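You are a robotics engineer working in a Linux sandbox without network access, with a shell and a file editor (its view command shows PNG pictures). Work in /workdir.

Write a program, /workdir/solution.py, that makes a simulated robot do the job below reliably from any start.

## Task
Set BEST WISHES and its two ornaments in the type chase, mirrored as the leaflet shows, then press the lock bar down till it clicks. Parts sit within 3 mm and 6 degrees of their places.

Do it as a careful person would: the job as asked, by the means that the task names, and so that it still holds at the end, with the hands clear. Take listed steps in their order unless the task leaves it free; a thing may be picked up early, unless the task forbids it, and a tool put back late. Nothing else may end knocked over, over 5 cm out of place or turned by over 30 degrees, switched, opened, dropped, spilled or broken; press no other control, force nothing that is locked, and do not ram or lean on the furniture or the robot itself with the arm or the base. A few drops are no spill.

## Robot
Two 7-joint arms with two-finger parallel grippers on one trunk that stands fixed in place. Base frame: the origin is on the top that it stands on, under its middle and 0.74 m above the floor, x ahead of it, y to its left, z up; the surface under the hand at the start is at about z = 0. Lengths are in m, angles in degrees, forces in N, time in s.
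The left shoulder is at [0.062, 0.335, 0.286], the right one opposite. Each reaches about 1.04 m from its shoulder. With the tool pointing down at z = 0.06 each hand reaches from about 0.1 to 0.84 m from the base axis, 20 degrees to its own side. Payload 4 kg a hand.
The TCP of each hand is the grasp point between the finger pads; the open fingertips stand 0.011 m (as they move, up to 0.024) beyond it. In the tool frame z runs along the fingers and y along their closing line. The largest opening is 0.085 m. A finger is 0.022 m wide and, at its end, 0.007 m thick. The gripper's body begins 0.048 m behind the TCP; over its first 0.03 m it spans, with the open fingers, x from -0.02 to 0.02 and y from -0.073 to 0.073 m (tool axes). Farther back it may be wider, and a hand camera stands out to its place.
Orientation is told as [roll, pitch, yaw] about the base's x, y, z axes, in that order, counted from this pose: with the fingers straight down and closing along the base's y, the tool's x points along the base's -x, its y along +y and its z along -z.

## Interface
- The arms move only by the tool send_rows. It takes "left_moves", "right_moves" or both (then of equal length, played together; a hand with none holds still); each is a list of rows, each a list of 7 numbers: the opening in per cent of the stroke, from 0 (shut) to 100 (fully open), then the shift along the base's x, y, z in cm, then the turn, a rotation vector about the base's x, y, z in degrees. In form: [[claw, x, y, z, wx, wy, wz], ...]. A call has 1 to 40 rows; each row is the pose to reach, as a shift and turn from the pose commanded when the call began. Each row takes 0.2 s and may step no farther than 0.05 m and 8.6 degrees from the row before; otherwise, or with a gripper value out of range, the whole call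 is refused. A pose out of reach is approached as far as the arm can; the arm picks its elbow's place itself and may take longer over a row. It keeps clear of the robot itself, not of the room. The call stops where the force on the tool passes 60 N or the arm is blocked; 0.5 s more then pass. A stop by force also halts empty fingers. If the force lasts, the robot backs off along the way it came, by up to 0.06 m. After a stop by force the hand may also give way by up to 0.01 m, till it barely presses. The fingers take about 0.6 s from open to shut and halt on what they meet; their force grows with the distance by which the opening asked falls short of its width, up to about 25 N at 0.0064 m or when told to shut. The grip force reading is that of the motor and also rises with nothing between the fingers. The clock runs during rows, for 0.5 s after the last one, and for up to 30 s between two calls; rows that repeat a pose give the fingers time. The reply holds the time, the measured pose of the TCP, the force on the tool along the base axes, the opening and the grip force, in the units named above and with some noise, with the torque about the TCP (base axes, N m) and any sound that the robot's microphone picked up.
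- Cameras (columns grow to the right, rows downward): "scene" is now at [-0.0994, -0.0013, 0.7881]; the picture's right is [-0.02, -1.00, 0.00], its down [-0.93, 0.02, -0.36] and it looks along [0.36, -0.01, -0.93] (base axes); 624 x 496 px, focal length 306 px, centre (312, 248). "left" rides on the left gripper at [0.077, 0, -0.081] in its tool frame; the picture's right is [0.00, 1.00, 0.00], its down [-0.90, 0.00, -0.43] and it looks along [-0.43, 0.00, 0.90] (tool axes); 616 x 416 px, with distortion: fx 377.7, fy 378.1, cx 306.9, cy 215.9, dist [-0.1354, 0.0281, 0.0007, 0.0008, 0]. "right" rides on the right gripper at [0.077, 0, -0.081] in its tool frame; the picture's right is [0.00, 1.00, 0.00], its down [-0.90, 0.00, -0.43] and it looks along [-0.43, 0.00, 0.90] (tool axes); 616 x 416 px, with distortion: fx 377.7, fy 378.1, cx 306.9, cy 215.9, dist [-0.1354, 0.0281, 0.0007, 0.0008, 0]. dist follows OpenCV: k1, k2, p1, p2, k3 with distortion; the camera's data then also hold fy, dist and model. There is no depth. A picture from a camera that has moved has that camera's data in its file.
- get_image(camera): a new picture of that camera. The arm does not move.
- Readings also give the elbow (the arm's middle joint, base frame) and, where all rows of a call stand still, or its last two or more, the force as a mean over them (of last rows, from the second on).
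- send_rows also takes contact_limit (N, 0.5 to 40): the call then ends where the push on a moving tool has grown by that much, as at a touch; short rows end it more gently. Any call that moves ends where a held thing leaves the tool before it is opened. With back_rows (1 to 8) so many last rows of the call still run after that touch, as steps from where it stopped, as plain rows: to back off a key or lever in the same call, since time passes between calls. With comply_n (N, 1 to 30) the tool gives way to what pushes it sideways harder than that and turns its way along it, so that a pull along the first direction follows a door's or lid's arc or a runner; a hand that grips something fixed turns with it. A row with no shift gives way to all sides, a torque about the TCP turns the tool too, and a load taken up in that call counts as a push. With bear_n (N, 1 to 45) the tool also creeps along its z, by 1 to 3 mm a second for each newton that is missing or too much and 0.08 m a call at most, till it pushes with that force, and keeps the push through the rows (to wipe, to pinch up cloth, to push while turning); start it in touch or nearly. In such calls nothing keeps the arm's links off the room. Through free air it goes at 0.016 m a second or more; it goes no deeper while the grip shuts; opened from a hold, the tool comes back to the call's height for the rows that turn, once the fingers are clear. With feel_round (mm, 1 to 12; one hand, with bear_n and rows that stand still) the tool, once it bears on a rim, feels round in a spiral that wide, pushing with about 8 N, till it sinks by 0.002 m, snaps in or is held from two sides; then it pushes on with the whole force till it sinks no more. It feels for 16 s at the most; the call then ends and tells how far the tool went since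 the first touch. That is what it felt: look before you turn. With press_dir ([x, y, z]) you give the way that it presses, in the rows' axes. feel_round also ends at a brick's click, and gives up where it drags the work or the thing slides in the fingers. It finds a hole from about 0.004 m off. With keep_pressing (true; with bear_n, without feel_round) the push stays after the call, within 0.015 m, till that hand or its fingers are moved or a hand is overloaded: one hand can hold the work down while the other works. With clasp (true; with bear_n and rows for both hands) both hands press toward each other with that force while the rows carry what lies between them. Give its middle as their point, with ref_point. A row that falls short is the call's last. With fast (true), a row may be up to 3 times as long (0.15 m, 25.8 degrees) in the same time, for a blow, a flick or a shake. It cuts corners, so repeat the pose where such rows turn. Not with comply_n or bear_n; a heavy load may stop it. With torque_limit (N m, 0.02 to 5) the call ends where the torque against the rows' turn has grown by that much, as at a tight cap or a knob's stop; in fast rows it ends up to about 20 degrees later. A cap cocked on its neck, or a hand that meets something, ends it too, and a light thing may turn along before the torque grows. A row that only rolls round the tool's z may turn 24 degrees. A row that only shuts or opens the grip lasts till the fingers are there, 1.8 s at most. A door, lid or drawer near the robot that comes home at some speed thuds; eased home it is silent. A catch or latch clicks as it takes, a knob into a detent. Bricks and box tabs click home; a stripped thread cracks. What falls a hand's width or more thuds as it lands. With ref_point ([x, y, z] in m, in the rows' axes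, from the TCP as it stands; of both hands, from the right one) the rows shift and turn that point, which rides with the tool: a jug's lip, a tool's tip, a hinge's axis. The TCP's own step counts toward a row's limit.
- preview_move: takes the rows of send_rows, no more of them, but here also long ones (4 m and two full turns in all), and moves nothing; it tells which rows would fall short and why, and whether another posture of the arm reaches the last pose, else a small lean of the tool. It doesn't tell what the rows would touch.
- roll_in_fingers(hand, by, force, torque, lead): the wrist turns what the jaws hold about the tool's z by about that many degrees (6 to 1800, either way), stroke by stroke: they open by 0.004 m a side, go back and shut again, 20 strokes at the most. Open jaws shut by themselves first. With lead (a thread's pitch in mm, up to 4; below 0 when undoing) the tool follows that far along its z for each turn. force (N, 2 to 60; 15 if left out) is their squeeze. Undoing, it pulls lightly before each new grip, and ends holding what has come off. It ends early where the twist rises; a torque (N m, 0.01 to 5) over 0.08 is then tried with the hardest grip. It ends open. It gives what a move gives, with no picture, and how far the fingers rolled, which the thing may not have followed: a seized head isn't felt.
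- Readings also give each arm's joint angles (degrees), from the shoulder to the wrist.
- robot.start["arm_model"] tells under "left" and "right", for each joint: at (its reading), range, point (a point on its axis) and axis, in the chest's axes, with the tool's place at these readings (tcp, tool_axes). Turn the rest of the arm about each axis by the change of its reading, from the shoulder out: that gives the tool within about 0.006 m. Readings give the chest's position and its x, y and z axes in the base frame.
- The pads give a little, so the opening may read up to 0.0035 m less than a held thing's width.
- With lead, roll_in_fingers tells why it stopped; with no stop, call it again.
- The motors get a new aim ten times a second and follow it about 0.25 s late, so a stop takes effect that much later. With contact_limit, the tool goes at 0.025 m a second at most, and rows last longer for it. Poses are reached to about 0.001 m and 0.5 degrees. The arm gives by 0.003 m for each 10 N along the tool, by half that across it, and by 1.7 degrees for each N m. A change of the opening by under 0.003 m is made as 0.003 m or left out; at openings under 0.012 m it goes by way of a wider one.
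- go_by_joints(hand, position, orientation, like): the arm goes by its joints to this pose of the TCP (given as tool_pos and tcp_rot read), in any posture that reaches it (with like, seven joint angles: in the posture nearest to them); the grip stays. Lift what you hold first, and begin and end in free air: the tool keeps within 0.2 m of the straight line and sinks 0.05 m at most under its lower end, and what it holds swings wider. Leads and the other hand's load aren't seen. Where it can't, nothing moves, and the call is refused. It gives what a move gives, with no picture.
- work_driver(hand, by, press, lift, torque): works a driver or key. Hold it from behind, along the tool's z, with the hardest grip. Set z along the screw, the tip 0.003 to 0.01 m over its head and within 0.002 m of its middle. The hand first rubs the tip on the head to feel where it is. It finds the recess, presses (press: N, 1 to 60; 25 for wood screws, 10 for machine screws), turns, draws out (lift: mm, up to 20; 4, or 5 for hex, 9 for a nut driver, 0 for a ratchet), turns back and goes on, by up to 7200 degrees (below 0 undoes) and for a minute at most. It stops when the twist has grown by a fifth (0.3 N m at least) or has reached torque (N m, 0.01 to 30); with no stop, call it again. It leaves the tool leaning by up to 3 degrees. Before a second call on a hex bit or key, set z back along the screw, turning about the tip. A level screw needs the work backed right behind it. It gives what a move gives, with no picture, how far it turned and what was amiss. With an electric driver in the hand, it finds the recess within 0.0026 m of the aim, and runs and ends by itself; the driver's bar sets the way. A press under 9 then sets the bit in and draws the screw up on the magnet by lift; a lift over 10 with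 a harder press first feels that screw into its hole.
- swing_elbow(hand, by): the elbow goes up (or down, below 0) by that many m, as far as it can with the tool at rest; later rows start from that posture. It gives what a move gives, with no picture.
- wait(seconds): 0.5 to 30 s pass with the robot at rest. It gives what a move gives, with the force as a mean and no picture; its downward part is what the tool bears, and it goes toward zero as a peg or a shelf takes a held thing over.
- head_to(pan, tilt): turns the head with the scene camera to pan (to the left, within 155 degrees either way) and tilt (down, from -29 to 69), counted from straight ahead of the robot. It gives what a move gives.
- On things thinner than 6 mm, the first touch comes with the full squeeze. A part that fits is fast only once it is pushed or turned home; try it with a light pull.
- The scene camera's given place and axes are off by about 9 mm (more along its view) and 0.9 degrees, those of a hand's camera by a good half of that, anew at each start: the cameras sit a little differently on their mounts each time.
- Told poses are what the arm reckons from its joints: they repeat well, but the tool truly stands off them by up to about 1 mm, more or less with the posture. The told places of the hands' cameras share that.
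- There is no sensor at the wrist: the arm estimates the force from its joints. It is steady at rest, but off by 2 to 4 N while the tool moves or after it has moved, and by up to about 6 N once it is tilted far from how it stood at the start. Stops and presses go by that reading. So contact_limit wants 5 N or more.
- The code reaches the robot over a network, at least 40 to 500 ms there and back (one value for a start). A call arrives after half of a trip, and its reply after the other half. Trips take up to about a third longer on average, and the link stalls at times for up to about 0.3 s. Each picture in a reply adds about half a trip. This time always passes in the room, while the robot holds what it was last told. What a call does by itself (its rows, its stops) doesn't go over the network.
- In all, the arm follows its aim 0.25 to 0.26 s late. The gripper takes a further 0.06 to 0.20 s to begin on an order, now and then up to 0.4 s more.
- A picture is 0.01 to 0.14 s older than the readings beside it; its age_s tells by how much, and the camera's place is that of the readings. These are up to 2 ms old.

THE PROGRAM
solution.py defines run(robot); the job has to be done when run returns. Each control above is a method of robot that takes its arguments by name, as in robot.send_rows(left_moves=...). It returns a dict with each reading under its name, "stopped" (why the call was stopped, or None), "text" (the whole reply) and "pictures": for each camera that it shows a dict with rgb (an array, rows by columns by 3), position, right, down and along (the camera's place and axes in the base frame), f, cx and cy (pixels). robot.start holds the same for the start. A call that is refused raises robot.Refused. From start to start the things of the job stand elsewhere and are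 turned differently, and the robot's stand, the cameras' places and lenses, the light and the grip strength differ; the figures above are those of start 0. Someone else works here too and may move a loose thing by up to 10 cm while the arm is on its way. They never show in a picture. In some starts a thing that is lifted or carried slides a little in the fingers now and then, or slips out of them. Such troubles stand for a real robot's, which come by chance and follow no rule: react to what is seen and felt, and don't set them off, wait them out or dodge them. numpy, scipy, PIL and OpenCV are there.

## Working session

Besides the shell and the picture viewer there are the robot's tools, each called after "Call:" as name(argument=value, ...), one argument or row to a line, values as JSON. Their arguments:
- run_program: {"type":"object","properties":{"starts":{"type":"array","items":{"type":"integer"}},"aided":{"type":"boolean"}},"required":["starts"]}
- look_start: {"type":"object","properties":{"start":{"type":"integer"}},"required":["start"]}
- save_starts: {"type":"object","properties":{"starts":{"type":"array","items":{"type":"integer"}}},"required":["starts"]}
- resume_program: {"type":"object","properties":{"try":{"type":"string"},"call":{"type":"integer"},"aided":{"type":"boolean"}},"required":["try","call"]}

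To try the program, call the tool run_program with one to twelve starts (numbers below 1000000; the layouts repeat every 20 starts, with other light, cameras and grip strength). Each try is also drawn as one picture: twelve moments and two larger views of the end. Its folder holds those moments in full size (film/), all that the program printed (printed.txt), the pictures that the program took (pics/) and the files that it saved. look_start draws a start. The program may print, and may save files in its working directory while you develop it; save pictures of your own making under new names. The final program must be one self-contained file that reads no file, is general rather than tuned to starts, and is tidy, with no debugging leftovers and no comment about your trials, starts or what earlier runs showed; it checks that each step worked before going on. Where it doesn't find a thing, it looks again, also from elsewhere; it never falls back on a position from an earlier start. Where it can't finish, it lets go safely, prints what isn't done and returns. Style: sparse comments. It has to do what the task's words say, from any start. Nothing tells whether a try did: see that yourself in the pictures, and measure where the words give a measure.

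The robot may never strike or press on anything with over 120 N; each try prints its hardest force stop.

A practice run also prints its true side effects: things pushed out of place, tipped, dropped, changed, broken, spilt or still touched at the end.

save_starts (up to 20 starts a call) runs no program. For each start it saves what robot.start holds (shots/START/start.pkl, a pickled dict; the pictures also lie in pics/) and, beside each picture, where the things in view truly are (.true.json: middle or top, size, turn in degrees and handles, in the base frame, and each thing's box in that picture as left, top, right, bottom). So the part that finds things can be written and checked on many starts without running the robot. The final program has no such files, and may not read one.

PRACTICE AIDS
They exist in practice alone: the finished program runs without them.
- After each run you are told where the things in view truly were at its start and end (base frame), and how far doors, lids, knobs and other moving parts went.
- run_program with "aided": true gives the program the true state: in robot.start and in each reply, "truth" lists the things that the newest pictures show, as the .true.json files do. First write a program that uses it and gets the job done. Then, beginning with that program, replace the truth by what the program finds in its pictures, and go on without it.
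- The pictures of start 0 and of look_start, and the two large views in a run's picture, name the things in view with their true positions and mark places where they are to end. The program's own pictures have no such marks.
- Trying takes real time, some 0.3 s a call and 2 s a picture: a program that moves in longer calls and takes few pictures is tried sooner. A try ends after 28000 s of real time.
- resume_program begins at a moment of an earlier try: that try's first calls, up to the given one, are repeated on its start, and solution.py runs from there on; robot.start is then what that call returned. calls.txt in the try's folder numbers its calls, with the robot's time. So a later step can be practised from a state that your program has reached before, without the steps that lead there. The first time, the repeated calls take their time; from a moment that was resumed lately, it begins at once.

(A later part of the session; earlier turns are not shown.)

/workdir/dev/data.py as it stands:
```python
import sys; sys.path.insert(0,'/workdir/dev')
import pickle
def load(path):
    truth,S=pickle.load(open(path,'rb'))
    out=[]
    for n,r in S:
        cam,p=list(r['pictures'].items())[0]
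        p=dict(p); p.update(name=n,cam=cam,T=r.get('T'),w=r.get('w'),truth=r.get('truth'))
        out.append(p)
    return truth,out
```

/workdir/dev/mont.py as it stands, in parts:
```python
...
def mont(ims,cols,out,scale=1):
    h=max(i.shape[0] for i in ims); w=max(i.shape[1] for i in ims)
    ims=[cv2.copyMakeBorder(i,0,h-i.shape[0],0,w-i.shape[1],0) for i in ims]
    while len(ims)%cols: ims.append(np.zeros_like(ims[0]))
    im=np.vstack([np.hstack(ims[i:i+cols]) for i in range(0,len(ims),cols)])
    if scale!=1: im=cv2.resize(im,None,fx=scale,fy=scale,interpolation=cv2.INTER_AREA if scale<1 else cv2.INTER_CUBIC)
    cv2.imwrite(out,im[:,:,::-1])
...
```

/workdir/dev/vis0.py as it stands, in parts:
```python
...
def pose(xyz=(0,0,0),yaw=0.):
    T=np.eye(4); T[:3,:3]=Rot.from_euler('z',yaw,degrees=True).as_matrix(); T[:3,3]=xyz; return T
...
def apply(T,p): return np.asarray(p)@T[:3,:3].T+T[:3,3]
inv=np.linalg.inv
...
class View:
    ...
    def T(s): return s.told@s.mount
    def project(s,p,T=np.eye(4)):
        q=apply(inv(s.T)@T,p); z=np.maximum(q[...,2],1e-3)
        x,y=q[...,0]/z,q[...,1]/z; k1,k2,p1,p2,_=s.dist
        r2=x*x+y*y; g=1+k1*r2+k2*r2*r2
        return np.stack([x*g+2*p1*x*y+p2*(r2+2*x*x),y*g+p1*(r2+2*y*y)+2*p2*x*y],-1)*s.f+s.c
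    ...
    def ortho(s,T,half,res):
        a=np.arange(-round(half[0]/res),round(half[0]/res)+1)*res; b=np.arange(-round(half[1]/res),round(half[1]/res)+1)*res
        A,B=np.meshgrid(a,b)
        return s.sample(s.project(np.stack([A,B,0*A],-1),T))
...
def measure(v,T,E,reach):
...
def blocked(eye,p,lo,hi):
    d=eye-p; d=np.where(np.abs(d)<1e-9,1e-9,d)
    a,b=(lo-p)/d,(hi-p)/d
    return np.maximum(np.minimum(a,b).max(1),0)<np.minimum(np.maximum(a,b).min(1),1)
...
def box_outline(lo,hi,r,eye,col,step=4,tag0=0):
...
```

View /workdir/runs/007_start0/film.png

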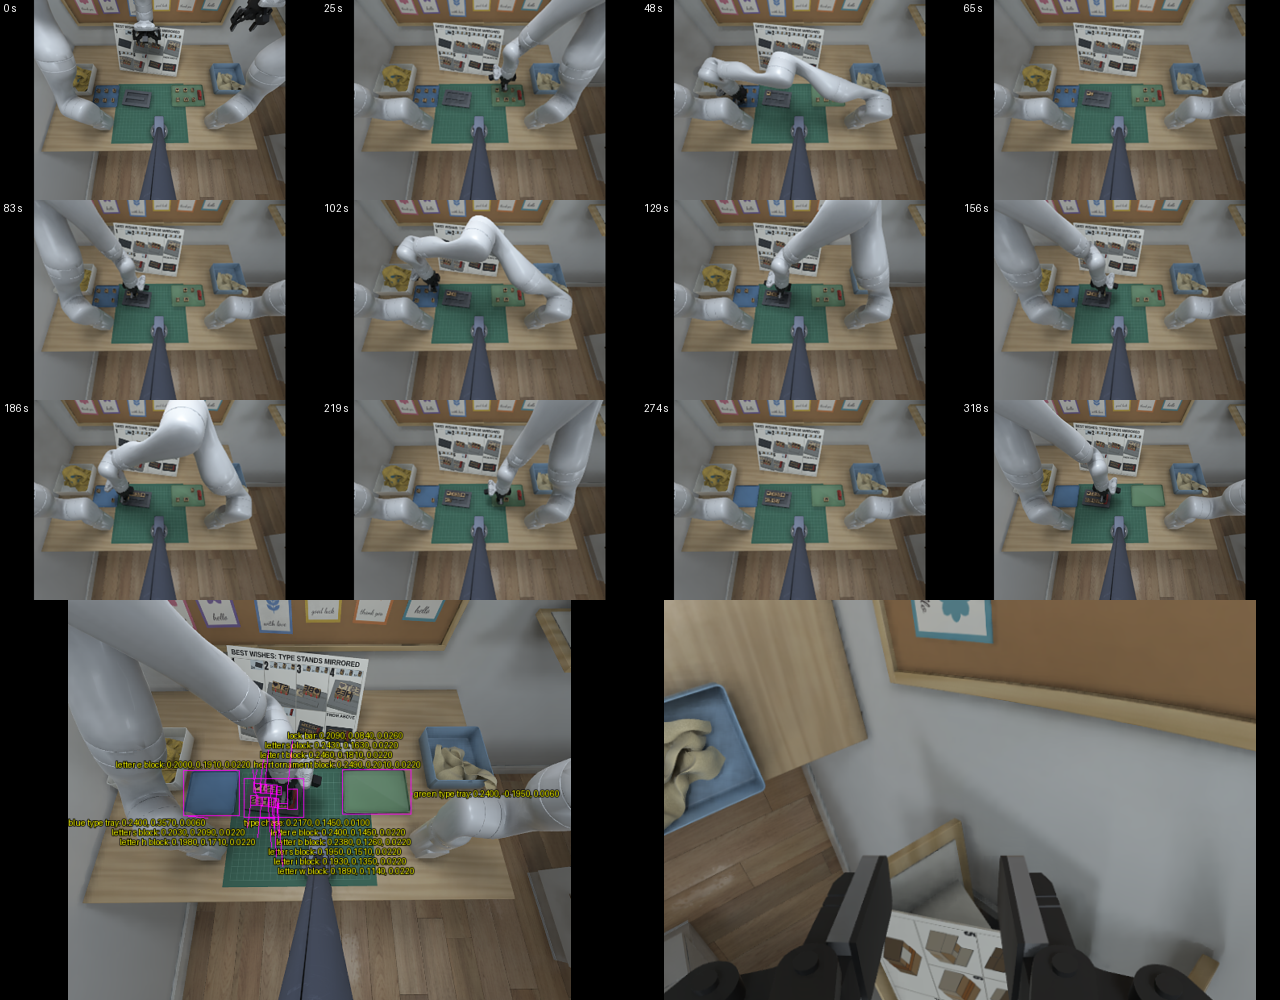

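Call:
run_program(
  starts=[1,2,3,4,5,6,7,8],
  aided=true,
)

```text
start 1: the program ran to its end; ended at 287 s after 265 calls; force stops 0; side effects: none; picture: runs/008_start1/film.png
truly, at the start (base frame, m): type chase middle [0.27, 0.102, 0.01], turned -102.0 degrees; heart ornament block middle [0.325, -0.175, 0.016], turned -90.0 degrees; letter t block middle [0.255, 0.307, 0.016], turned -90.0 degrees; letter s block middle [0.255, -0.28, 0.016], turned -90.0 degrees; letter e block middle [0.325, 0.253, 0.016], turned -90.0 degrees; letter b block middle [0.255, 0.361, 0.016], turned -90.0 degrees; daisy ornament block middle [0.325, -0.23, 0.016], turned -90.0 degrees; letter s block middle [0.325, 0.307, 0.016], turned -90.0 degrees; letter e block middle [0.325, -0.28, 0.016], turned -90.0 degrees; letter h block middle [0.255, -0.175, 0.016], turned -90.0 degrees; letter s block middle [0.325, 0.361, 0.016], turned -90.0 degrees; letter i block middle [0.255, 0.253, 0.016], turned -90.0 degrees; letter w block middle [0.255, -0.23, 0.016], turned -90.0 degrees; lock bar middle [0.29, -0.324, 0.02], turned -90.0 degrees; type leaflet middle [0.533, 0.0, 0.133], turned -81.0 degrees; cream napkin middle [0.363, -0.531, 0.028], its own corners [[0.467, -0.483, 0.015], [0.466, -0.555, 0.005], [0.266, -0.599, 0.049], [0.332, -0.457, 0.005]], 28% lying open
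truly, at the end (base frame, m): type chase middle [0.27, 0.102, 0.01], turned -102.0 degrees; heart ornament block middle [0.306, 0.156, 0.022], turned -102.0 degrees; letter t block middle [0.301, 0.137, 0.022], turned -102.0 degrees; letter s block middle [0.297, 0.118, 0.022], turned -102.0 degrees; letter e block middle [0.293, 0.101, 0.022], turned -102.0 degrees; letter b block middle [0.289, 0.082, 0.022], turned -102.0 degrees; daisy ornament block middle [0.285, 0.061, 0.022], turned -102.0 degrees; letter s block middle [0.261, 0.167, 0.022], turned -102.0 degrees; letter e block middle [0.257, 0.149, 0.022], turned -102.0 degrees; letter h block middle [0.253, 0.13, 0.022], turned -102.0 degrees; letter s block middle [0.248, 0.11, 0.022], turned -102.0 degrees; letter i block middle [0.245, 0.094, 0.022], turned -102.0 degrees; letter w block middle [0.241, 0.073, 0.022], turned -103.0 degrees; lock bar middle [0.257, 0.042, 0.026], turned -102.0 degrees; type leaflet middle [0.533, 0.0, 0.133], turned -81.0 degrees; blue type tray middle [0.29, 0.307, 0.006], turned -90.0 degrees

start 2: the program ran to its end; ended at 364 s after 273 calls; force stops 0; side effects: none; picture: runs/008_start2/film.png
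truly, at the start (base frame, m): type chase middle [0.233, 0.049, 0.01], turned -104.0 degrees; heart ornament block middle [0.275, -0.225, 0.016], turned -90.0 degrees; letter t block middle [0.205, 0.257, 0.016], turned -90.0 degrees; letter s block middle [0.205, -0.33, 0.016], turned -90.0 degrees; letter e block middle [0.275, 0.203, 0.016], turned -90.0 degrees; letter b block middle [0.205, 0.311, 0.016], turned -90.0 degrees; daisy ornament block middle [0.275, -0.28, 0.016], turned -90.0 degrees; letter s block middle [0.275, 0.257, 0.016], turned -90.0 degrees; letter e block middle [0.275, -0.33, 0.016], turned -90.0 degrees; letter h block middle [0.205, -0.225, 0.016], turned -90.0 degrees; letter s block middle [0.275, 0.311, 0.016], turned -90.0 degrees; letter i block middle [0.205, 0.203, 0.016], turned -90.0 degrees; letter w block middle [0.205, -0.28, 0.016], turned -90.0 degrees; lock bar middle [0.24, -0.374, 0.02], turned -90.0 degrees; type leaflet middle [0.496, -0.028, 0.133], turned -85.0 degrees; linen tub middle [0.35, -0.57, 0.035], turned -90.0 degrees
truly, at the end (base frame, m): type chase middle [0.233, 0.049, 0.01], turned -104.0 degrees; heart ornament block middle [0.27, 0.102, 0.022], turned -104.0 degrees; letter t block middle [0.265, 0.083, 0.022], turned -104.0 degrees; letter s block middle [0.261, 0.065, 0.022], turned -104.0 degrees; letter e block middle [0.256, 0.047, 0.022], turned -104.0 degrees; letter b block middle [0.251, 0.028, 0.022], turned -104.0 degrees; daisy ornament block middle [0.246, 0.008, 0.022], turned -104.0 degrees; letter s block middle [0.226, 0.115, 0.022], turned -104.0 degrees; letter e block middle [0.222, 0.097, 0.022], turned -104.0 degrees; letter h block middle [0.217, 0.078, 0.022],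 turned -104.0 degrees; letter s block middle [0.211, 0.058, 0.022], turned -104.0 degrees; letter i block middle [0.208, 0.043, 0.022], turned -104.0 degrees; letter w block middle [0.203, 0.022, 0.022], turned -104.0 degrees; lock bar middle [0.218, -0.01, 0.026], turned -104.0 degrees; type leaflet middle [0.496, -0.028, 0.133], turned -85.0 degrees; blue type tray middle [0.24, 0.257, 0.006], turned -90.0 degrees

start 3: the program ran to its end; ended at 305 s after 269 calls; force stops 0; side effects: none; picture: runs/008_start3/film.png
truly, at the start (base frame, m): type chase middle [0.233, 0.084, 0.01], turned -62.0 degrees; heart ornament block middle [0.275, -0.175, 0.016], turned -90.0 degrees; letter t block middle [0.205, 0.307, 0.016], turned -90.0 degrees; letter s block middle [0.205, -0.28, 0.016], turned -90.0 degrees; letter e block middle [0.275, 0.253, 0.016], turned -90.0 degrees; letter b block middle [0.205, 0.361, 0.016], turned -90.0 degrees; daisy ornament block middle [0.275, -0.23, 0.016], turned -90.0 degrees; letter s block middle [0.275, 0.307, 0.016], turned -90.0 degrees; letter e block middle [0.275, -0.28, 0.016], turned -90.0 degrees; letter h block middle [0.205, -0.175, 0.016], turned -90.0 degrees; letter s block middle [0.275, 0.361, 0.016], turned -90.0 degrees; letter i block middle [0.205, 0.253, 0.016], turned -90.0 degrees; letter w block middle [0.205, -0.23, 0.016], turned -90.0 degrees; lock bar middle [0.24, -0.324, 0.02], turned -90.0 degrees; type leaflet middle [0.505, 0.005, 0.133], turned -90.0 degrees; cream napkin middle [0.313, -0.531, 0.028], its own corners [[0.417, -0.483, 0.015], [0.416, -0.555, 0.005], [0.216, -0.599, 0.049], [0.282, -0.457, 0.005]], 28% lying open
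truly, at the end (base frame, m): type chase middle [0.233, 0.084, 0.01], turned -62.0 degrees; heart ornament block middle [0.225, 0.148, 0.022], turned -62.0 degrees; letter t block middle [0.235, 0.13, 0.022], turned -62.0 degrees; letter s block middle [0.243, 0.114, 0.022], turned -62.0 degrees; letter e block middle [0.252, 0.098, 0.022], turned -62.0 degrees; letter b block middle [0.261, 0.081, 0.022], turned -62.0 degrees; daisy ornament block middle [0.271, 0.062, 0.022], turned -62.0 degrees; letter s block middle [0.184, 0.128, 0.022], turned -62.0 degrees; letter e block middle [0.192, 0.111, 0.022], turned -62.0 degrees; letter h block middle [0.202, 0.094, 0.022], turned -62.0 degrees; letter s block middle [0.211, 0.076, 0.022], turned -62.0 degrees; letter i block middle [0.219, 0.062, 0.022], turned -62.0 degrees; letter w block middle [0.229, 0.043, 0.022], turned -62.0 degrees; lock bar middle [0.262, 0.03, 0.026], turned -62.0 degrees; type leaflet middle [0.505, 0.005, 0.133], turned -90.0 degrees; green type tray middle [0.24, -0.245, 0.006], turned -90.0 degrees

start 4: the program ran to its end; ended at 433 s after 273 calls; force stops 0; side effects: none; picture: runs/008_start4/film.png
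truly, at the start (base frame, m): type chase middle [0.255, 0.099, 0.01], turned -86.0 degrees; heart ornament block middle [0.319, -0.174, 0.016], turned -88.0 degrees; letter t block middle [0.255, 0.307, 0.016], turned -90.0 degrees; letter s block middle [0.252, -0.281, 0.016], turned -88.0 degrees; letter e block middle [0.325, 0.253, 0.016], turned -90.0 degrees; letter b block middle [0.255, 0.361, 0.016], turned -90.0 degrees; daisy ornament block middle [0.321, -0.229, 0.016], turned -88.0 degrees; letter s block middle [0.325, 0.307, 0.016], turned -90.0 degrees; letter e block middle [0.322, -0.279, 0.016], turned -88.0 degrees; letter h block middle [0.249, -0.177, 0.016], turned -88.0 degrees; letter s block middle [0.325, 0.361, 0.016], turned -90.0 degrees; letter i block middle [0.255, 0.253, 0.016], turned -90.0 degrees; letter w block middle [0.251, -0.232, 0.016], turned -88.0 degrees; lock bar middle [0.289, -0.324, 0.02], turned -88.0 degrees; type leaflet middle [0.57, 0.0, 0.133], turned -89.0 degrees; cream napkin middle [0.363, -0.531, 0.028], its own corners [[0.467, -0.483, 0.015], [0.466, -0.555, 0.005], [0.266, -0.599, 0.049], [0.332, -0.457, 0.005]], 28% lying open
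truly, at the end (base frame, m): type chase middle [0.255, 0.099, 0.01], turned -86.0 degrees; heart ornament block middle [0.273, 0.161, 0.022], turned -86.0 degrees; letter t block middle [0.275, 0.141, 0.022], turned -86.0 degrees; letter s block middle [0.276, 0.122, 0.022], turned -86.0 degrees; letter e block middle [0.277, 0.104, 0.022], turned -86.0 degrees; letter b block middle [0.279, 0.085, 0.022], turned -86.0 degrees; daisy ornament block middle [0.28, 0.063, 0.022], turned -86.0 degrees; letter s block middle [0.228, 0.159, 0.022], turned -86.0 degrees; letter e block middle [0.229, 0.14, 0.022], turned -86.0 degrees; letter h block middle [0.23, 0.121, 0.022], turned -86.0 degrees; letter s block middle [0.232, 0.1, 0.022], turned -86.0 degrees; letter i block middle [0.233, 0.084, 0.022], turned -86.0 degrees; letter w block middle [0.235, 0.063, 0.022], turned -86.0 degrees; lock bar middle [0.259, 0.038, 0.026], turned -86.0 degrees; blue type tray middle [0.29, 0.307, 0.006], turned -90.0 degrees; green type tray middle [0.286, -0.245, 0.006], turned -88.0 degrees

start 5: the program ran to its end; ended at 414 s after 261 calls; force stops 0; side effects: none; picture: runs/008_start5/film.png
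truly, at the start (base frame, m): type chase middle [0.226, 0.163, 0.01], turned -90.0 degrees; heart ornament block middle [0.275, -0.125, 0.016], turned -90.0 degrees; letter t block middle [0.205, 0.357, 0.016], turned -90.0 degrees; letter s block middle [0.205, -0.23, 0.016], turned -90.0 degrees; letter e block middle [0.275, 0.303, 0.016], turned -90.0 degrees; letter b block middle [0.205, 0.411, 0.016], turned -90.0 degrees; daisy ornament block middle [0.275, -0.18, 0.016], turned -90.0 degrees; letter s block middle [0.275, 0.357, 0.016], turned -90.0 degrees; letter e block middle [0.275, -0.23, 0.016], turned -90.0 degrees; letter h block middle [0.205, -0.125, 0.016], turned -90.0 degrees; letter s block middle [0.275, 0.411, 0.016], turned -90.0 degrees; letter i block middle [0.205, 0.303, 0.016], turned -90.0 degrees; letter w block middle [0.205, -0.18, 0.016], turned -90.0 degrees; lock bar middle [0.24, -0.274, 0.02], turned -90.0 degrees; type leaflet middle [0.521, 0.067, 0.133], turned -83.0 degrees; linen tub middle [0.35, -0.47, 0.035], turned -90.0 degrees
truly, at the end (base frame, m): type chase middle [0.226, 0.163, 0.01], turned -90.0 degrees; heart ornament block middle [0.249, 0.223, 0.022], turned -90.0 degrees; letter t block middle [0.249, 0.203, 0.022], turned -90.0 degrees; letter s block middle [0.249, 0.184, 0.022], turned -90.0 degrees; letter e block middle [0.249, 0.166, 0.022], turned -90.0 degrees; letter b block middle [0.249, 0.147, 0.022], turned -90.0 degrees; daisy ornament block middle [0.249, 0.125, 0.022], turned -90.0 degrees; letter s block middle [0.203, 0.224, 0.022], turned -90.0 degrees; letter e block middle [0.203, 0.206, 0.022], turned -90.0 degrees; letter h block middle [0.203, 0.186, 0.022], turned -90.0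 degrees; letter s block middle [0.203, 0.166, 0.022], turned -90.0 degrees; letter i block middle [0.203, 0.15, 0.022], turned -90.0 degrees; letter w block middle [0.203, 0.129, 0.022], turned -90.0 degrees; lock bar middle [0.225, 0.102, 0.026], turned -90.0 degrees; blue type tray middle [0.24, 0.357, 0.006], turned -90.0 degrees; type leaflet middle [0.521, 0.067, 0.133], turned -83.0 degrees

start 6: the program ran to its end; ended at 383 s after 265 calls; force stops 0; side effects: none; picture: runs/008_start6/film.png
truly, at the start (base frame, m): type chase middle [0.293, 0.094, 0.01], turned -82.0 degrees; heart ornament block middle [0.325, -0.175, 0.016], turned -90.0 degrees; letter t block middle [0.255, 0.307, 0.016], turned -90.0 degrees; letter s block middle [0.255, -0.28, 0.016], turned -90.0 degrees; letter e block middle [0.325, 0.253, 0.016], turned -90.0 degrees; letter b block middle [0.255, 0.361, 0.016], turned -90.0 degrees; daisy ornament block middle [0.325, -0.23, 0.016], turned -90.0 degrees; letter s block middle [0.325, 0.307, 0.016], turned -90.0 degrees; letter e block middle [0.325, -0.28, 0.016], turned -90.0 degrees; letter h block middle [0.255, -0.175, 0.016], turned -90.0 degrees; letter s block middle [0.325, 0.361, 0.016], turned -90.0 degrees; letter i block middle [0.255, 0.253, 0.016], turned -90.0 degrees; letter w block middle [0.255, -0.23, 0.016], turned -90.0 degrees; lock bar middle [0.29, -0.324, 0.02], turned -90.0 degrees; type leaflet middle [0.534, 0.016, 0.133], turned -93.0 degrees; linen tub middle [0.4, -0.52, 0.035], turned -90.0 degrees
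truly, at the end (base frame, m): type chase middle [0.293, 0.094, 0.01], turned -82.0 degrees; heart ornament block middle [0.307, 0.157, 0.022], turned -82.0 degrees; letter t block middle [0.31, 0.137, 0.022], turned -82.0 degrees; letter s block middle [0.312, 0.119, 0.022], turned -82.0 degrees; letter e block middle [0.315, 0.101, 0.022], turned -82.0 degrees; letter b block middle [0.318, 0.082, 0.022], turned -82.0 degrees; daisy ornament block middle [0.321, 0.061, 0.022], turned -82.0 degrees; letter s block middle [0.262, 0.152, 0.022], turned -82.0 degrees; letter e block middle [0.264, 0.134, 0.022], turned -82.0 degrees; letter h block middle [0.267, 0.114, 0.022], turned -82.0 degrees; letter s block middle [0.27, 0.094, 0.022], turned -82.0 degrees; letter i block middle [0.272, 0.078, 0.022], turned -82.0 degrees; letter w block middle [0.275, 0.057, 0.022], turned -82.0 degrees; lock bar middle [0.302, 0.034, 0.026], turned -82.0 degrees; type leaflet middle [0.534, 0.016, 0.133], turned -93.0 degrees; blue type tray middle [0.29, 0.307, 0.006], turned -90.0 degrees

start 7: the program ran to its end; ended at 290 s after 261 calls; force stops 0; side effects: none; picture: runs/008_start7/film.png
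truly, at the start (base frame, m): type chase middle [0.242, 0.158, 0.01], turned -97.0 degrees; heart ornament block middle [0.275, -0.125, 0.016], turned -90.0 degrees; letter t block middle [0.205, 0.357, 0.016], turned -90.0 degrees; letter s block middle [0.205, -0.23, 0.016], turned -90.0 degrees; letter e block middle [0.275, 0.303, 0.016], turned -90.0 degrees; letter b block middle [0.205, 0.411, 0.016], turned -90.0 degrees; daisy ornament block middle [0.275, -0.18, 0.016], turned -90.0 degrees; letter s block middle [0.275, 0.357, 0.016], turned -90.0 degrees; letter e block middle [0.275, -0.23, 0.016], turned -90.0 degrees; letter h block middle [0.205, -0.125, 0.016], turned -90.0 degrees; letter s block middle [0.275, 0.411, 0.016], turned -90.0 degrees; letter i block middle [0.205, 0.303, 0.016], turned -90.0 degrees; letter w block middle [0.205, -0.18, 0.016], turned -90.0 degrees; lock bar middle [0.24, -0.274, 0.02], turned -90.0 degrees; type leaflet middle [0.49, 0.074, 0.133], turned -86.0 degrees; linen tub middle [0.35, -0.47, 0.035], turned -90.0 degrees
truly, at the end (base frame, m): type chase middle [0.242, 0.158, 0.01], turned -97.0 degrees; heart ornament block middle [0.272, 0.215, 0.022], turned -97.0 degrees; letter t block middle [0.27, 0.195, 0.022], turned -97.0 degrees; letter s block middle [0.267, 0.176, 0.022], turned -97.0 degrees; letter e block middle [0.266, 0.158, 0.022], turned -97.0 degrees; letter b block middle [0.263, 0.139, 0.022], turned -97.0 degrees; daisy ornament block middle [0.26, 0.118, 0.022], turned -97.0 degrees; letter s block middle [0.227, 0.221, 0.022], turned -97.0 degrees; letter e block middle [0.224, 0.203, 0.022], turned -97.0 degrees; letter h block middle [0.222, 0.184, 0.022], turned -97.0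 degrees; letter s block middle [0.22, 0.163, 0.022], turned -97.0 degrees; letter i block middle [0.218, 0.147, 0.022], turned -97.0 degrees; letter w block middle [0.215, 0.127, 0.022], turned -97.0 degrees; lock bar middle [0.235, 0.097, 0.026], turned -97.0 degrees; type leaflet middle [0.49, 0.074, 0.133], turned -86.0 degrees; blue type tray middle [0.24, 0.357, 0.006], turned -90.0 degrees

start 8: the program ran to its end; ended at 281 s after 261 calls; force stops 0; side effects: none; picture: runs/008_start8/film.png
truly, at the start (base frame, m): type chase middle [0.205, 0.155, 0.01], turned -98.0 degrees; heart ornament block middle [0.275, -0.125, 0.016], turned -90.0 degrees; letter t block middle [0.206, 0.356, 0.016], turned -93.0 degrees; letter s block middle [0.205, -0.23, 0.016], turned -90.0 degrees; letter e block middle [0.274, 0.299, 0.016], turned -93.0 degrees; letter b block middle [0.209, 0.41, 0.016], turned -93.0 degrees; daisy ornament block middle [0.275, -0.18, 0.016], turned -90.0 degrees; letter s block middle [0.276, 0.353, 0.016], turned -93.0 degrees; letter e block middle [0.275, -0.23, 0.016], turned -90.0 degrees; letter h block middle [0.205, -0.125, 0.016], turned -90.0 degrees; letter s block middle [0.279, 0.407, 0.016], turned -93.0 degrees; letter i block middle [0.204, 0.303, 0.016], turned -93.0 degrees; letter w block middle [0.205, -0.18, 0.016], turned -90.0 degrees; lock bar middle [0.24, -0.274, 0.02], turned -90.0 degrees; type leaflet middle [0.501, 0.041, 0.133], turned -90.0 degrees; linen tub middle [0.35, -0.47, 0.035], turned -90.0 degrees
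truly, at the end (base frame, m): type chase middle [0.205, 0.155, 0.01], turned -98.0 degrees; heart ornament block middle [0.236, 0.211, 0.022], turned -98.0 degrees; letter t block middle [0.233, 0.191, 0.022], turned -98.0 degrees; letter s block middle [0.231, 0.173, 0.022], turned -98.0 degrees; letter e block middle [0.228, 0.155, 0.022], turned -98.0 degrees; letter b block middle [0.225, 0.136, 0.022], turned -98.0 degrees; daisy ornament block middle [0.223, 0.115, 0.022], turned -98.0 degrees; letter s block middle [0.191, 0.219, 0.022], turned -98.0 degrees; letter e block middle [0.188, 0.201, 0.022], turned -98.0 degrees; letter h block middle [0.185, 0.181, 0.022], turned -98.0 degrees; letter s block middle [0.183, 0.161, 0.022], turned -98.0 degrees; letter i block middle [0.18, 0.145, 0.022], turned -98.0 degrees; letter w block middle [0.178, 0.124, 0.022], turned -98.0 degrees; lock bar middle [0.197, 0.094, 0.026], turned -98.0 degrees; blue type tray middle [0.241, 0.355, 0.006], turned -93.0 degrees; type leaflet middle [0.501, 0.041, 0.133], turned -90.0 degrees
MOVED w {'name': 'letter w block', 'centre': [0.205, -0.18, 0.016], 'size': [0.029, 0.025, 0.023], 'yaw': -90.0, 'tilt': 0, 'foot_top_z': [0.004, 0.027]} {'name': 'letter w block', 'centre': [0.234, -0.19, 0.016], 'size': [0.029, 0.025, 0.023], 'yaw': -90.0, 'tilt': 0, 'foot_top_z': [0.004, 0.027]}
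```

```bash
cd /workdir; for s in 1 2 3 4 5 6 7 8; do echo "== $s"; grep -E "held" runs/008_start$s/log.txt | sed 's/   held //' | tr '\n' '|' | sed 's/  */ /g'; echo; grep -E "heard|slid[^e]|slip|left the" runs/008_start$s/log.txt | cut -c1-200; grep -E "^   grip" runs/008_start$s/log.txt | awk '{print $(NF-2), $(NF-1)}' | head -3 | tr '\n' '|'; echo; grep -A4 "^   pre" runs/008_start$s/log.txt | tail -5 | cut -c1-130 | grep -E "insert|bear"; done; ls runs/008_start8; du -sh runs; df -h . | tail -1
```

```text
== 1
[ 0. 0.5 -1.4] -102.0 1|[ 0.1 0.4 -0.3] -102.0 1|[ 0. 0.1 -0.8] -102.0 1|[0.4 0.3 0.1] -102.0 0|[-0. 0.4 -0.4] -102.0 0|[ 0.4 0.8 -0.6] -102.0 1|[-0.2 0.2 -0.1] -102.0 1|[ 1. 0.7 -0.4] -103.0 0|[ 0.2 0.9 -3.6] -102.0 1|[-0.1 0.6 0.3] -102.0 1|[ 0.9 0.4 -0.2] -102.0 0|[-0.1 0.5 -0.7] -102.0 0|[-0.6 0.9 -0.4] -102.0 1|
   bear15 282.3  [256.7  42.1  50.7] F [-2.4, 3.2, 13.9] w 40.2 26.6 ['heard: snap']
25.0 27.0|33.9 0.1|25.4 26.8|
   insert 280.6 err [-0.4 -0.1  2.1] [ 0.   0.1 -0.1] [256.9  42.2  51.5] F [0.3, 0.4, 0.3] w 40.2 26.7 ["stopped in row 4 (left h
   bear15 282.3  [256.7  42.1  50.7] F [-2.4, 3.2, 13.9] w 40.2 26.6 ['heard: snap']
   bear30 283.9  [256.6  41.8  47.5] F [-2.6, 5.5, 26.6] w 40.2 26.9 []
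== 2
[ 1.2 -0.1 -0.1] -103.0 0|[ 0.6 -0.3 0.5] -104.0 0|[ 0.5 0.3 -1.1] -103.0 1|[-0.7 -0.7 -1.5] -104.0 0|[-0.5 -0.5 -0.2] -104.0 1|[-0.8 0.5 -0. ] -104.0 0|[ 0. -0.5 -0.5] -104.0 0|[ 0.4 -0.1 -0.4] -104.0 0|[ 0.5 0.2 -0.5] -104.0 1|[0. 0.2 0.2] -104.0 0|[-0.3 -0.4 0.6] -104.0 0|[ 0. -0.1 0.5] -103.0 0|[-0.8 0.6 -0.1] -104.0 0|
   bear15 358.2  [218.5  -9.   50.8] F [-0.7, 4.2, 14.0] w 39.9 43.0 ['heard: snap']
24.8 42.9|33.6 0.1|24.8 42.8|
   insert 356.2 err [-0.1 -0.3  1.7] [-0.2 -0.1  0.3] [218.6  -8.6  52. ] F [0.1, 1.4, 0.1] w 39.9 42.7 ["stopped in row 4 (left h
   bear15 358.2  [218.5  -9.   50.8] F [-0.7, 4.2, 14.0] w 39.9 43.0 ['heard: snap']
   bear30 360.2  [218.5  -9.   50.8] F [-2.2, 9.0, 28.8] w 39.9 42.7 []
== 3
[-0.1 -0.4 -0.9] -62.0 0|[ 0.2 0.5 -0.5] -62.0 0|[-0.6 0.3 -0.1] -63.0 0|[-0.5 0.6 0.3] -62.0 0|[ 0.6 -0.2 0.8] -63.0 1|[ 0.6 -0.6 -0.7] -62.0 1|[ 0.5 -0.3 -0.4] -62.0 0|[-0.4 0.2 0.1] -62.0 0|[-0.6 0.1 -0.5] -62.0 0|[-0.6 0.3 -0.1] -62.0 0|[0.2 0. 0.4] -62.0 0|[-0.7 0.2 -0.8] -62.0 1|[ 0.2 -0.2 -1.2] -62.0 0|
   bear30 302.0  [261.5  30.2  50.8] F [-3.2, 4.2, 31.2] w 40.0 44.5 ['heard: snap']
25.2 44.6|33.6 0.0|24.8 44.6|
   insert 298.6 err [-0.   0.5  2.8] [-0.3 -0.1 -0.2] [261.6  30.6  52.2] F [-0.1, -1.6, 1.5] w 40.0 45.1 ["stopped in row 4 (left
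   bear15 300.3  [261.8  30.3  52. ] F [-1.5, 0.6, 14.0] w 40.0 44.8 []
   bear30 302.0  [261.5  30.2  50.8] F [-3.2, 4.2, 31.2] w 40.0 44.5 ['heard: snap']
== 4
[ 0.4 -1. -1.1] -86.0 0|[ 0.7 -0. -0.1] -86.0 1|[ 1.9 -0.7 -0.8] -87.0 0|[-0.4 -0.2 -0. ] -86.0 1|[-0.3 -0.4 -0.5] -86.0 1|[ 0.8 -0.9 -0.9] -86.0 0|[-0.1 0.1 0.2] -86.0 1|[-0. -0.8 -1.1] -86.0 0|[ 0.3 -0.1 -0. ] -86.0 0|[-1.1 -0. 0.5] -86.0 1|[-0. 0.1 0.2] -87.0 0|[-1.3 -0.2 -0.2] -86.0 0|[ 0. -0.2 -0.1] -86.0 0|
   bear30 428.0  [259.7  37.   45.4] F [-1.3, 3.1, 25.8] w 40.0 26.7 ['heard: snap']
25.2 26.6|34.0 0.0|24.8 26.2|
   insert 422.7 err [ 0.3 -0.2  1.8] [-0.2 -0.  -0.1] [259.6  37.9  51.2] F [2.3, 1.3, 0.9] w 40.0 26.3 ["stopped in row 4 (left h
   bear15 425.3  [260.1  37.2  51.1] F [0.9, 3.5, 14.9] w 40.0 26.8 []
   bear30 428.0  [259.7  37.   45.4] F [-1.3, 3.1, 25.8] w 40.0 26.7 ['heard: snap']
== 5
[ 1.3 0.1 -1.3] -90.0 0|[ 0.2 -0.1 0.5] -90.0 0|[ 0. 0.5 -0.9] -90.0 0|[-1.2 0. -1.4] -89.0 0|[ 0.1 0. -0.4] -90.0 0|[ 1.1 0.1 -0. ] -90.0 0|[ 0.4 -0.4 -1.3] -90.0 0|[ 0.7 -0.4 -0.9] -90.0 1|[ 1.2 0.2 -0.6] -90.0 1|[-0.1 -0.5 0.4] -90.0 0|[-0.1 -0.4 -0.2] -89.0 0|[ 0. 0.5 -0.4] -89.0 1|[ 0.2 -0.6 0.1] -90.0 0|
   bear15 405.8  [225.5 101.5  50.1] F [-2.5, -0.5, 13.0] w 39.9 37.9 ['heard: snap']
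24.7 37.4|33.8 0.0|24.7 37.9|
   insert 403.1 err [-0.2 -0.1  6.8] [-0.1  0.1 -0. ] [225.8 101.9  56.2] F [0.0, -1.4, -1.6] w 39.9 37.7 ["stopped in row 4 (left
   bear15 405.8  [225.5 101.5  50.1] F [-2.5, -0.5, 13.0] w 39.9 37.9 ['heard: snap']
   bear30 408.6  [225.5 101.5  50.1] F [-3.9, 1.6, 29.8] w 39.9 37.9 []
== 6
[ 0. 0.1 -1.3] -82.0 0|[-0.4 -0.9 -0.4] -82.0 0|[-0.3 0.8 -2.7] -82.0 0|[-0.5 -0. -0.1] -82.0 0|[ 0. -0.3 -0.4] -82.0 1|[ 0.3 0.3 -0.7] -82.0 0|[0. 0.5 0.3] -82.0 0|[ 0.6 0.2 -1.1] -82.0 1|[ 0.6 0.3 -0. ] -82.0 0|[-0.5 0. 0.8] -82.0 0|[ 0.2 -0.7 -0.7] -82.0 1|[ 0.3 0.3 -0.8] -82.0 1|[ 0.9 -0.3 -1.1] -82.0 0|
   bear30 378.5  [301.6  33.6  54.1] F [-4.8, 8.9, 30.4] w 40.0 29.1 ['heard: snap']
24.8 28.4|34.1 0.0|24.8 29.2|
   insert 373.8 err [ 0.8  0.  11.8] [-0.1  0.2  0.3] [302.3  33.6  61.2] F [0.9, 1.4, -0.1] w 40.0 28.3 ["stopped in row 2 (left 
   bear15 376.1  [301.8  33.4  55.8] F [-2.7, 5.3, 14.9] w 40.0 28.9 []
   bear30 378.5  [301.6  33.6  54.1] F [-4.8, 8.9, 30.4] w 40.0 29.1 ['heard: snap']
== 7
[-0.1 0.7 -0.5] -97.0 1|[ 0.4 0.5 -1. ] -96.0 0|[ 0.2 -0.2 -0. ] -97.0 0|[ 0.8 -0.1 -0.8] -97.0 1|[-0. 0.8 -1. ] -97.0 0|[-0.1 -0.1 -0. ] -97.0 1|[ 0. 0.2 -0.7] -97.0 0|[-1. 0.3 0.6] -97.0 0|[-0.6 0.8 -0.8] -97.0 0|[-1.4 0. 1. ] -97.0 1|[-0.2 0.6 -0.7] -97.0 1|[-0.2 -0.3 0.2] -97.0 0|[-0.4 -0.3 -1.2] -97.0 0|
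   bear30 286.7  [234.9  96.8  50.3] F [-1.1, 4.9, 30.0] w 40.0 29.6 ['heard: snap']
24.8 29.9|34.1 0.0|24.8 29.8|
   insert 283.2 err [ 0.1 -0.4  2.3] [-0.  -0.1 -0. ] [234.7  97.1  51.7] F [1.5, 1.1, 4.2] w 40.0 30.1 ["stopped in row 4 (left h
   bear15 284.9  [234.9  96.9  51.5] F [0.6, 2.3, 14.3] w 40.0 29.3 []
   bear30 286.7  [234.9  96.8  50.3] F [-1.1, 4.9, 30.0] w 40.0 29.6 ['heard: snap']
== 8
[ 0.2 -0.8 -0. ] -98.0 0|[-0.3 -0.7 -0.5] -98.0 0|[ 0.3 -0.5 -0.5] -98.0 0|[ 0.7 -0.2 -1.5] -98.0 1|[ 0. -1. 0.2] -98.0 0|[-0.7 0.1 -4. ] -98.0 1|[ 0.4 -0.6 -0.1] -98.0 0|[-0.2 -0.2 -0.8] -97.0 1|[-0.2 -0. -0.2] -98.0 0|[ 1.1 -0.8 -1. ] -97.0 1|[ 0.5 -0.5 -0.8] -98.0 1|[ 0.2 0.8 -0.8] -99.0 0|[-0.7 0.2 -1.4] -98.0 0|
   bear30 278.0  [196.4  93.8  48.7] F [-0.6, 1.8, 26.4] w 39.9 25.4 ['heard: snap']
24.8 25.9|33.9 0.1|24.8 25.9|
   insert 274.7 err [ 0.2 -0.4  2.7] [-0.2  0.   0.1] [196.7  94.2  52.1] F [0.9, -1.3, 1.6] w 39.9 25.9 ["stopped in row 4 (left 
   bear15 276.4  [196.8  93.9  51.8] F [-0.4, 0.9, 15.3] w 39.9 25.6 []
   bear30 278.0  [196.4  93.8  48.7] F [-0.6, 1.8, 26.4] w 39.9 25.4 ['heard: snap']
calls.txt
film
film.png
log.txt
pics
printed.txt
shots.pkl
solution.py
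1.2G	runs
/dev/vda        252G  2.6G   79G   4% /
```

```bash
cd /workdir; cat > dev/v2.py <<'E'
import sys; sys.path.insert(0,'dev')
from data import *; from mont import mont
t,P=load(sys.argv[1]+'/shots.pkl')
want=sys.argv[2].split(',')
ims=[]
for w in want:
    n=0
    if '#' in w: w,n=w.split('#')
    ims.append([p for p in P if p['name']==w][int(n)]['rgb'])
mont(ims,int(sys.argv[3]),'pics/o.png',float(sys.argv[4]) if len(sys.argv)>4 else 1)
E
python3 dev/v2.py runs/008_start3 "look heart,held heart,pre heart,pre b,pre daisy,pre i,slid i,pre w,done w,look bar,pre bar,done bar" 3
```

```text
(no output)
```

View /workdir/pics/o.png

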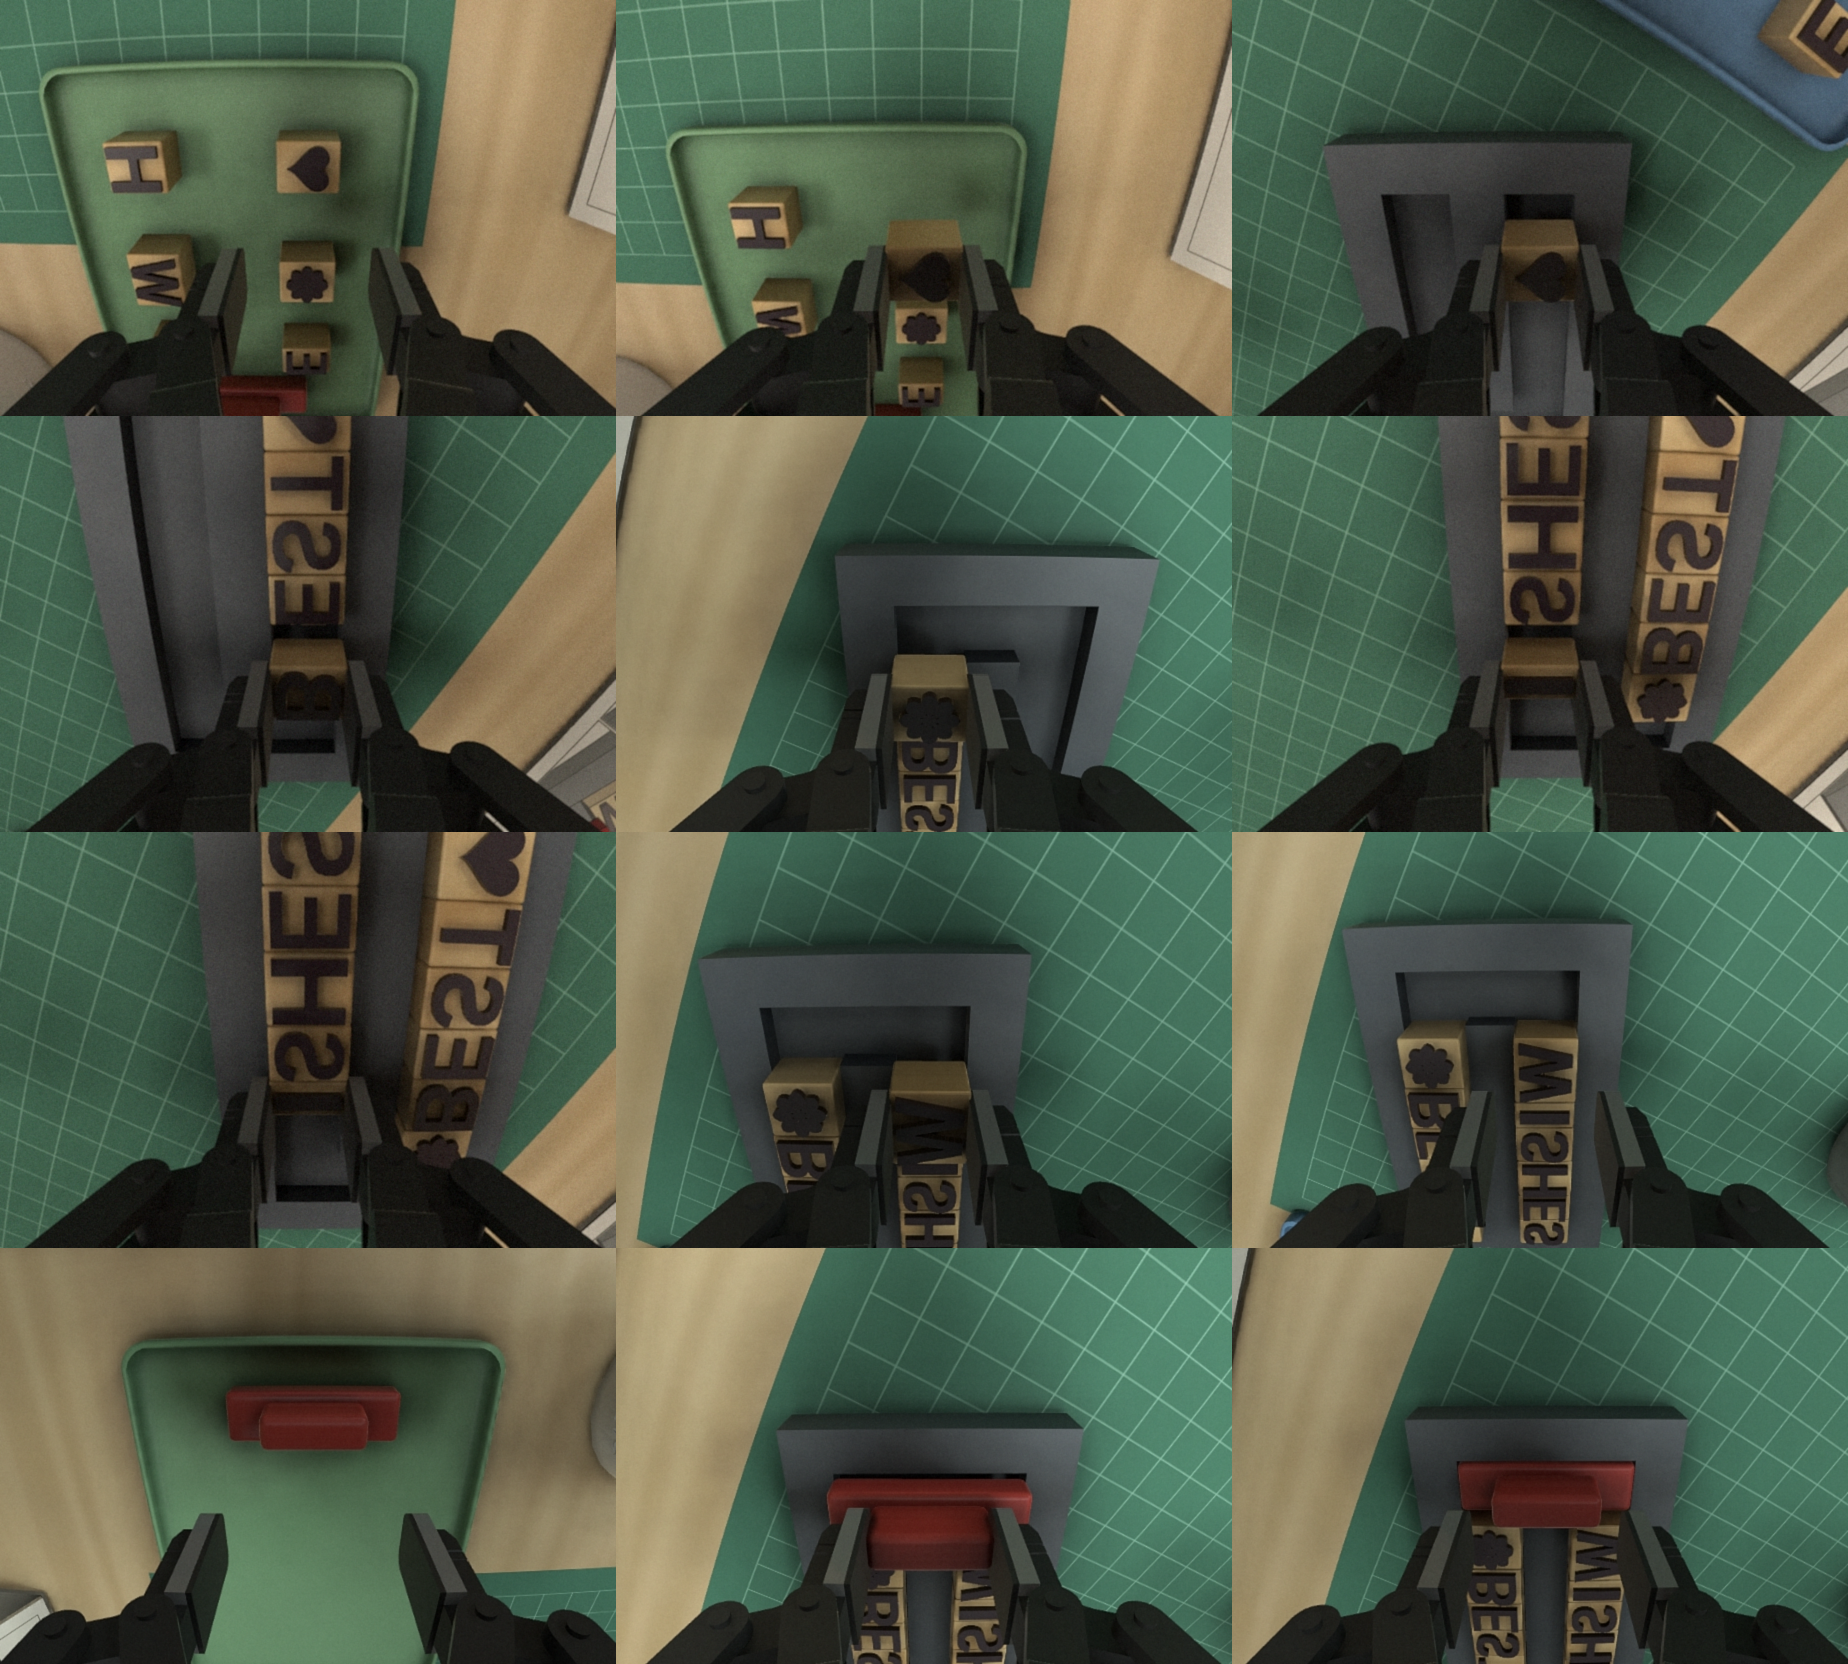

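```bash
cd /workdir; cat > dev/m8.py <<'E'
import sys; sys.path.insert(0,'dev')
from vis0 import *; from data import *; import pickle; from mont import mont
W={'heart':22.2,'daisy':22.3,'t':18,'s':18.8,'e':17.6,'b':20.2,'h':22,'i':12.9,'w':29}
def kind(n): return 'bar' if 'bar' in n else n.split()[1] if 'letter' in n else n.split()[0]
WARM=np.array([1,-.5,-.5])
acc={}
for s,run in ((0,'007'),(2,'008'),(3,'008'),(5,'008'),(8,'008')):
  truth,P=load(f'runs/{run}_start{s}/shots.pkl')
  for p in P:
    if not p['name'].startswith('look') or 'bar' in p['name']: continue
    k=p['name'].split()[1]; v=View(p,np.load(f'dev/mount_{s}_{p["cam"]}.npy'))
    t=min([t for t in p['truth'] if ' block' in t['name'] and kind(t['name'])==k],key=lambda t:np.linalg.norm(np.array(t['centre'])*1e3-v.T[:3,3]))
    B=pose([t['centre'][0]*1e3,t['centre'][1]*1e3,4],t['yaw'])
    for reach in (10,5,3,2):
        eye=apply(inv(B),v.T[:3,3]); w=W[k]/2; E=np.array(box_outline([-w,-12.5,0],[w,12.5,21],.9,eye,WARM))
        far=E[:,:3]+E[:,6:9]*-.7; far=far+(far-eye)*.5
        E=E[~blocked(eye,far,np.array([-w+1.5,-10.5,22.9]),np.array([w-1.5,10.5,23]))|(E[:,2]<10)]
        uv,n,st=measure(v,B,E,reach); wt=np.clip(st/8,0,1)*(st>.7)
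        f=lambda x:np.r_[((v.project(E[:,:3],B@pose([x[0],x[1],0],x[2]))-uv)*n).sum(1)*wt,x*.1]
        r=least_squares(f,np.zeros(3),loss='cauchy',f_scale=max(.6,reach/6)); B=B@pose([r.x[0],r.x[1],0],r.x[2])
    eye=apply(inv(B),v.T[:3,3])-[0,0,22]; ang=np.degrees(np.arctan2(np.hypot(*eye[:2]),eye[2]))
    o=v.ortho(B@pose([0,0,22]),(16,14),.1); f=o@WARM
    f=(f-np.percentile(f[50:-50,100:-100],10))/(np.percentile(f[20:-20,100:-100],90)-np.percentile(f[50:-50,100:-100],10))
    acc.setdefault(k,[]).append((f,ang))
ims=[];out={}
for k,L in acc.items():
    print(k,len(L),[int(a) for f,a in L])
    m=np.mean([f for f,a in L if a<16],0); out[k]=m
    ims.append(cv2.cvtColor(np.clip(m*180+40,0,255).astype(np.uint8),cv2.COLOR_GRAY2RGB)[::-1].copy())
pickle.dump(out,open('dev/gl2.pkl','wb'))
G={}
for im,(k,m) in zip(ims,out.items()):
    mask=(cv2.GaussianBlur(m,(0,0),1.2)<.42).astype(np.uint8); w=int((W[k]/2-.9)*10)
    mask[:, :160-w]=0; mask[:,160+w+1:]=0; mask[:26]=0; mask[-26:]=0
    cs,h=cv2.findContours(mask,cv2.RETR_CCOMP,cv2.CHAIN_APPROX_NONE); G[k]=[]
    for c in cs:
        if cv2.contourArea(c)<400: continue
        a=cv2.approxPolyDP(c,3.0 if k in 'tehiw' else 1.8,True)[:,0]; G[k].append(a-[160,140])
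        cv2.polylines(im,[np.c_[a[:,0],280-a[:,1]]],True,(255,0,0))
    print(k,[g.ravel().tolist() for g in G[k]] if k in 'tehiw' else [(len(g),g.min(0),g.max(0)) for g in G[k]])
pickle.dump(G,open('dev/poly.pkl','wb'))
mont(ims,5,'pics/o.png')
E
python3 dev/m8.py
```

```text
heart 5 [19, 22, 18, 21, 23]
numpy/_core/fromnumeric.py:3860: RuntimeWarning: Mean of empty slice.
  return _methods._mean(a, axis=axis, dtype=dtype,
numpy/_core/_methods.py:144: RuntimeWarning: invalid value encountered in scalar divide
  ret = ret.dtype.type(ret / rcount)
/workdir/dev/m8.py:29: RuntimeWarning: invalid value encountered in cast
  ims.append(cv2.cvtColor(np.clip(m*180+40,0,255).astype(np.uint8),cv2.COLOR_GRAY2RGB)[::-1].copy())
Traceback (most recent call last):
  File "/workdir/dev/m8.py", line 29, in <module>
    ims.append(cv2.cvtColor(np.clip(m*180+40,0,255).astype(np.uint8),cv2.COLOR_GRAY2RGB)[::-1].copy())
               ~~~~~~~~~~~~^^^^^^^^^^^^^^^^^^^^^^^^^^^^^^^^^^^^^^^^^^^^^^^^^^^^^^^^^^^^^
cv2.error: OpenCV(4.12.0) :-1: error: (-5:Bad argument) in function 'cvtColor'
> Overload resolution failed:
>  - src is not a numpy array, neither a scalar
>  - Expected Ptr<cv::UMat> for argument 'src'
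```

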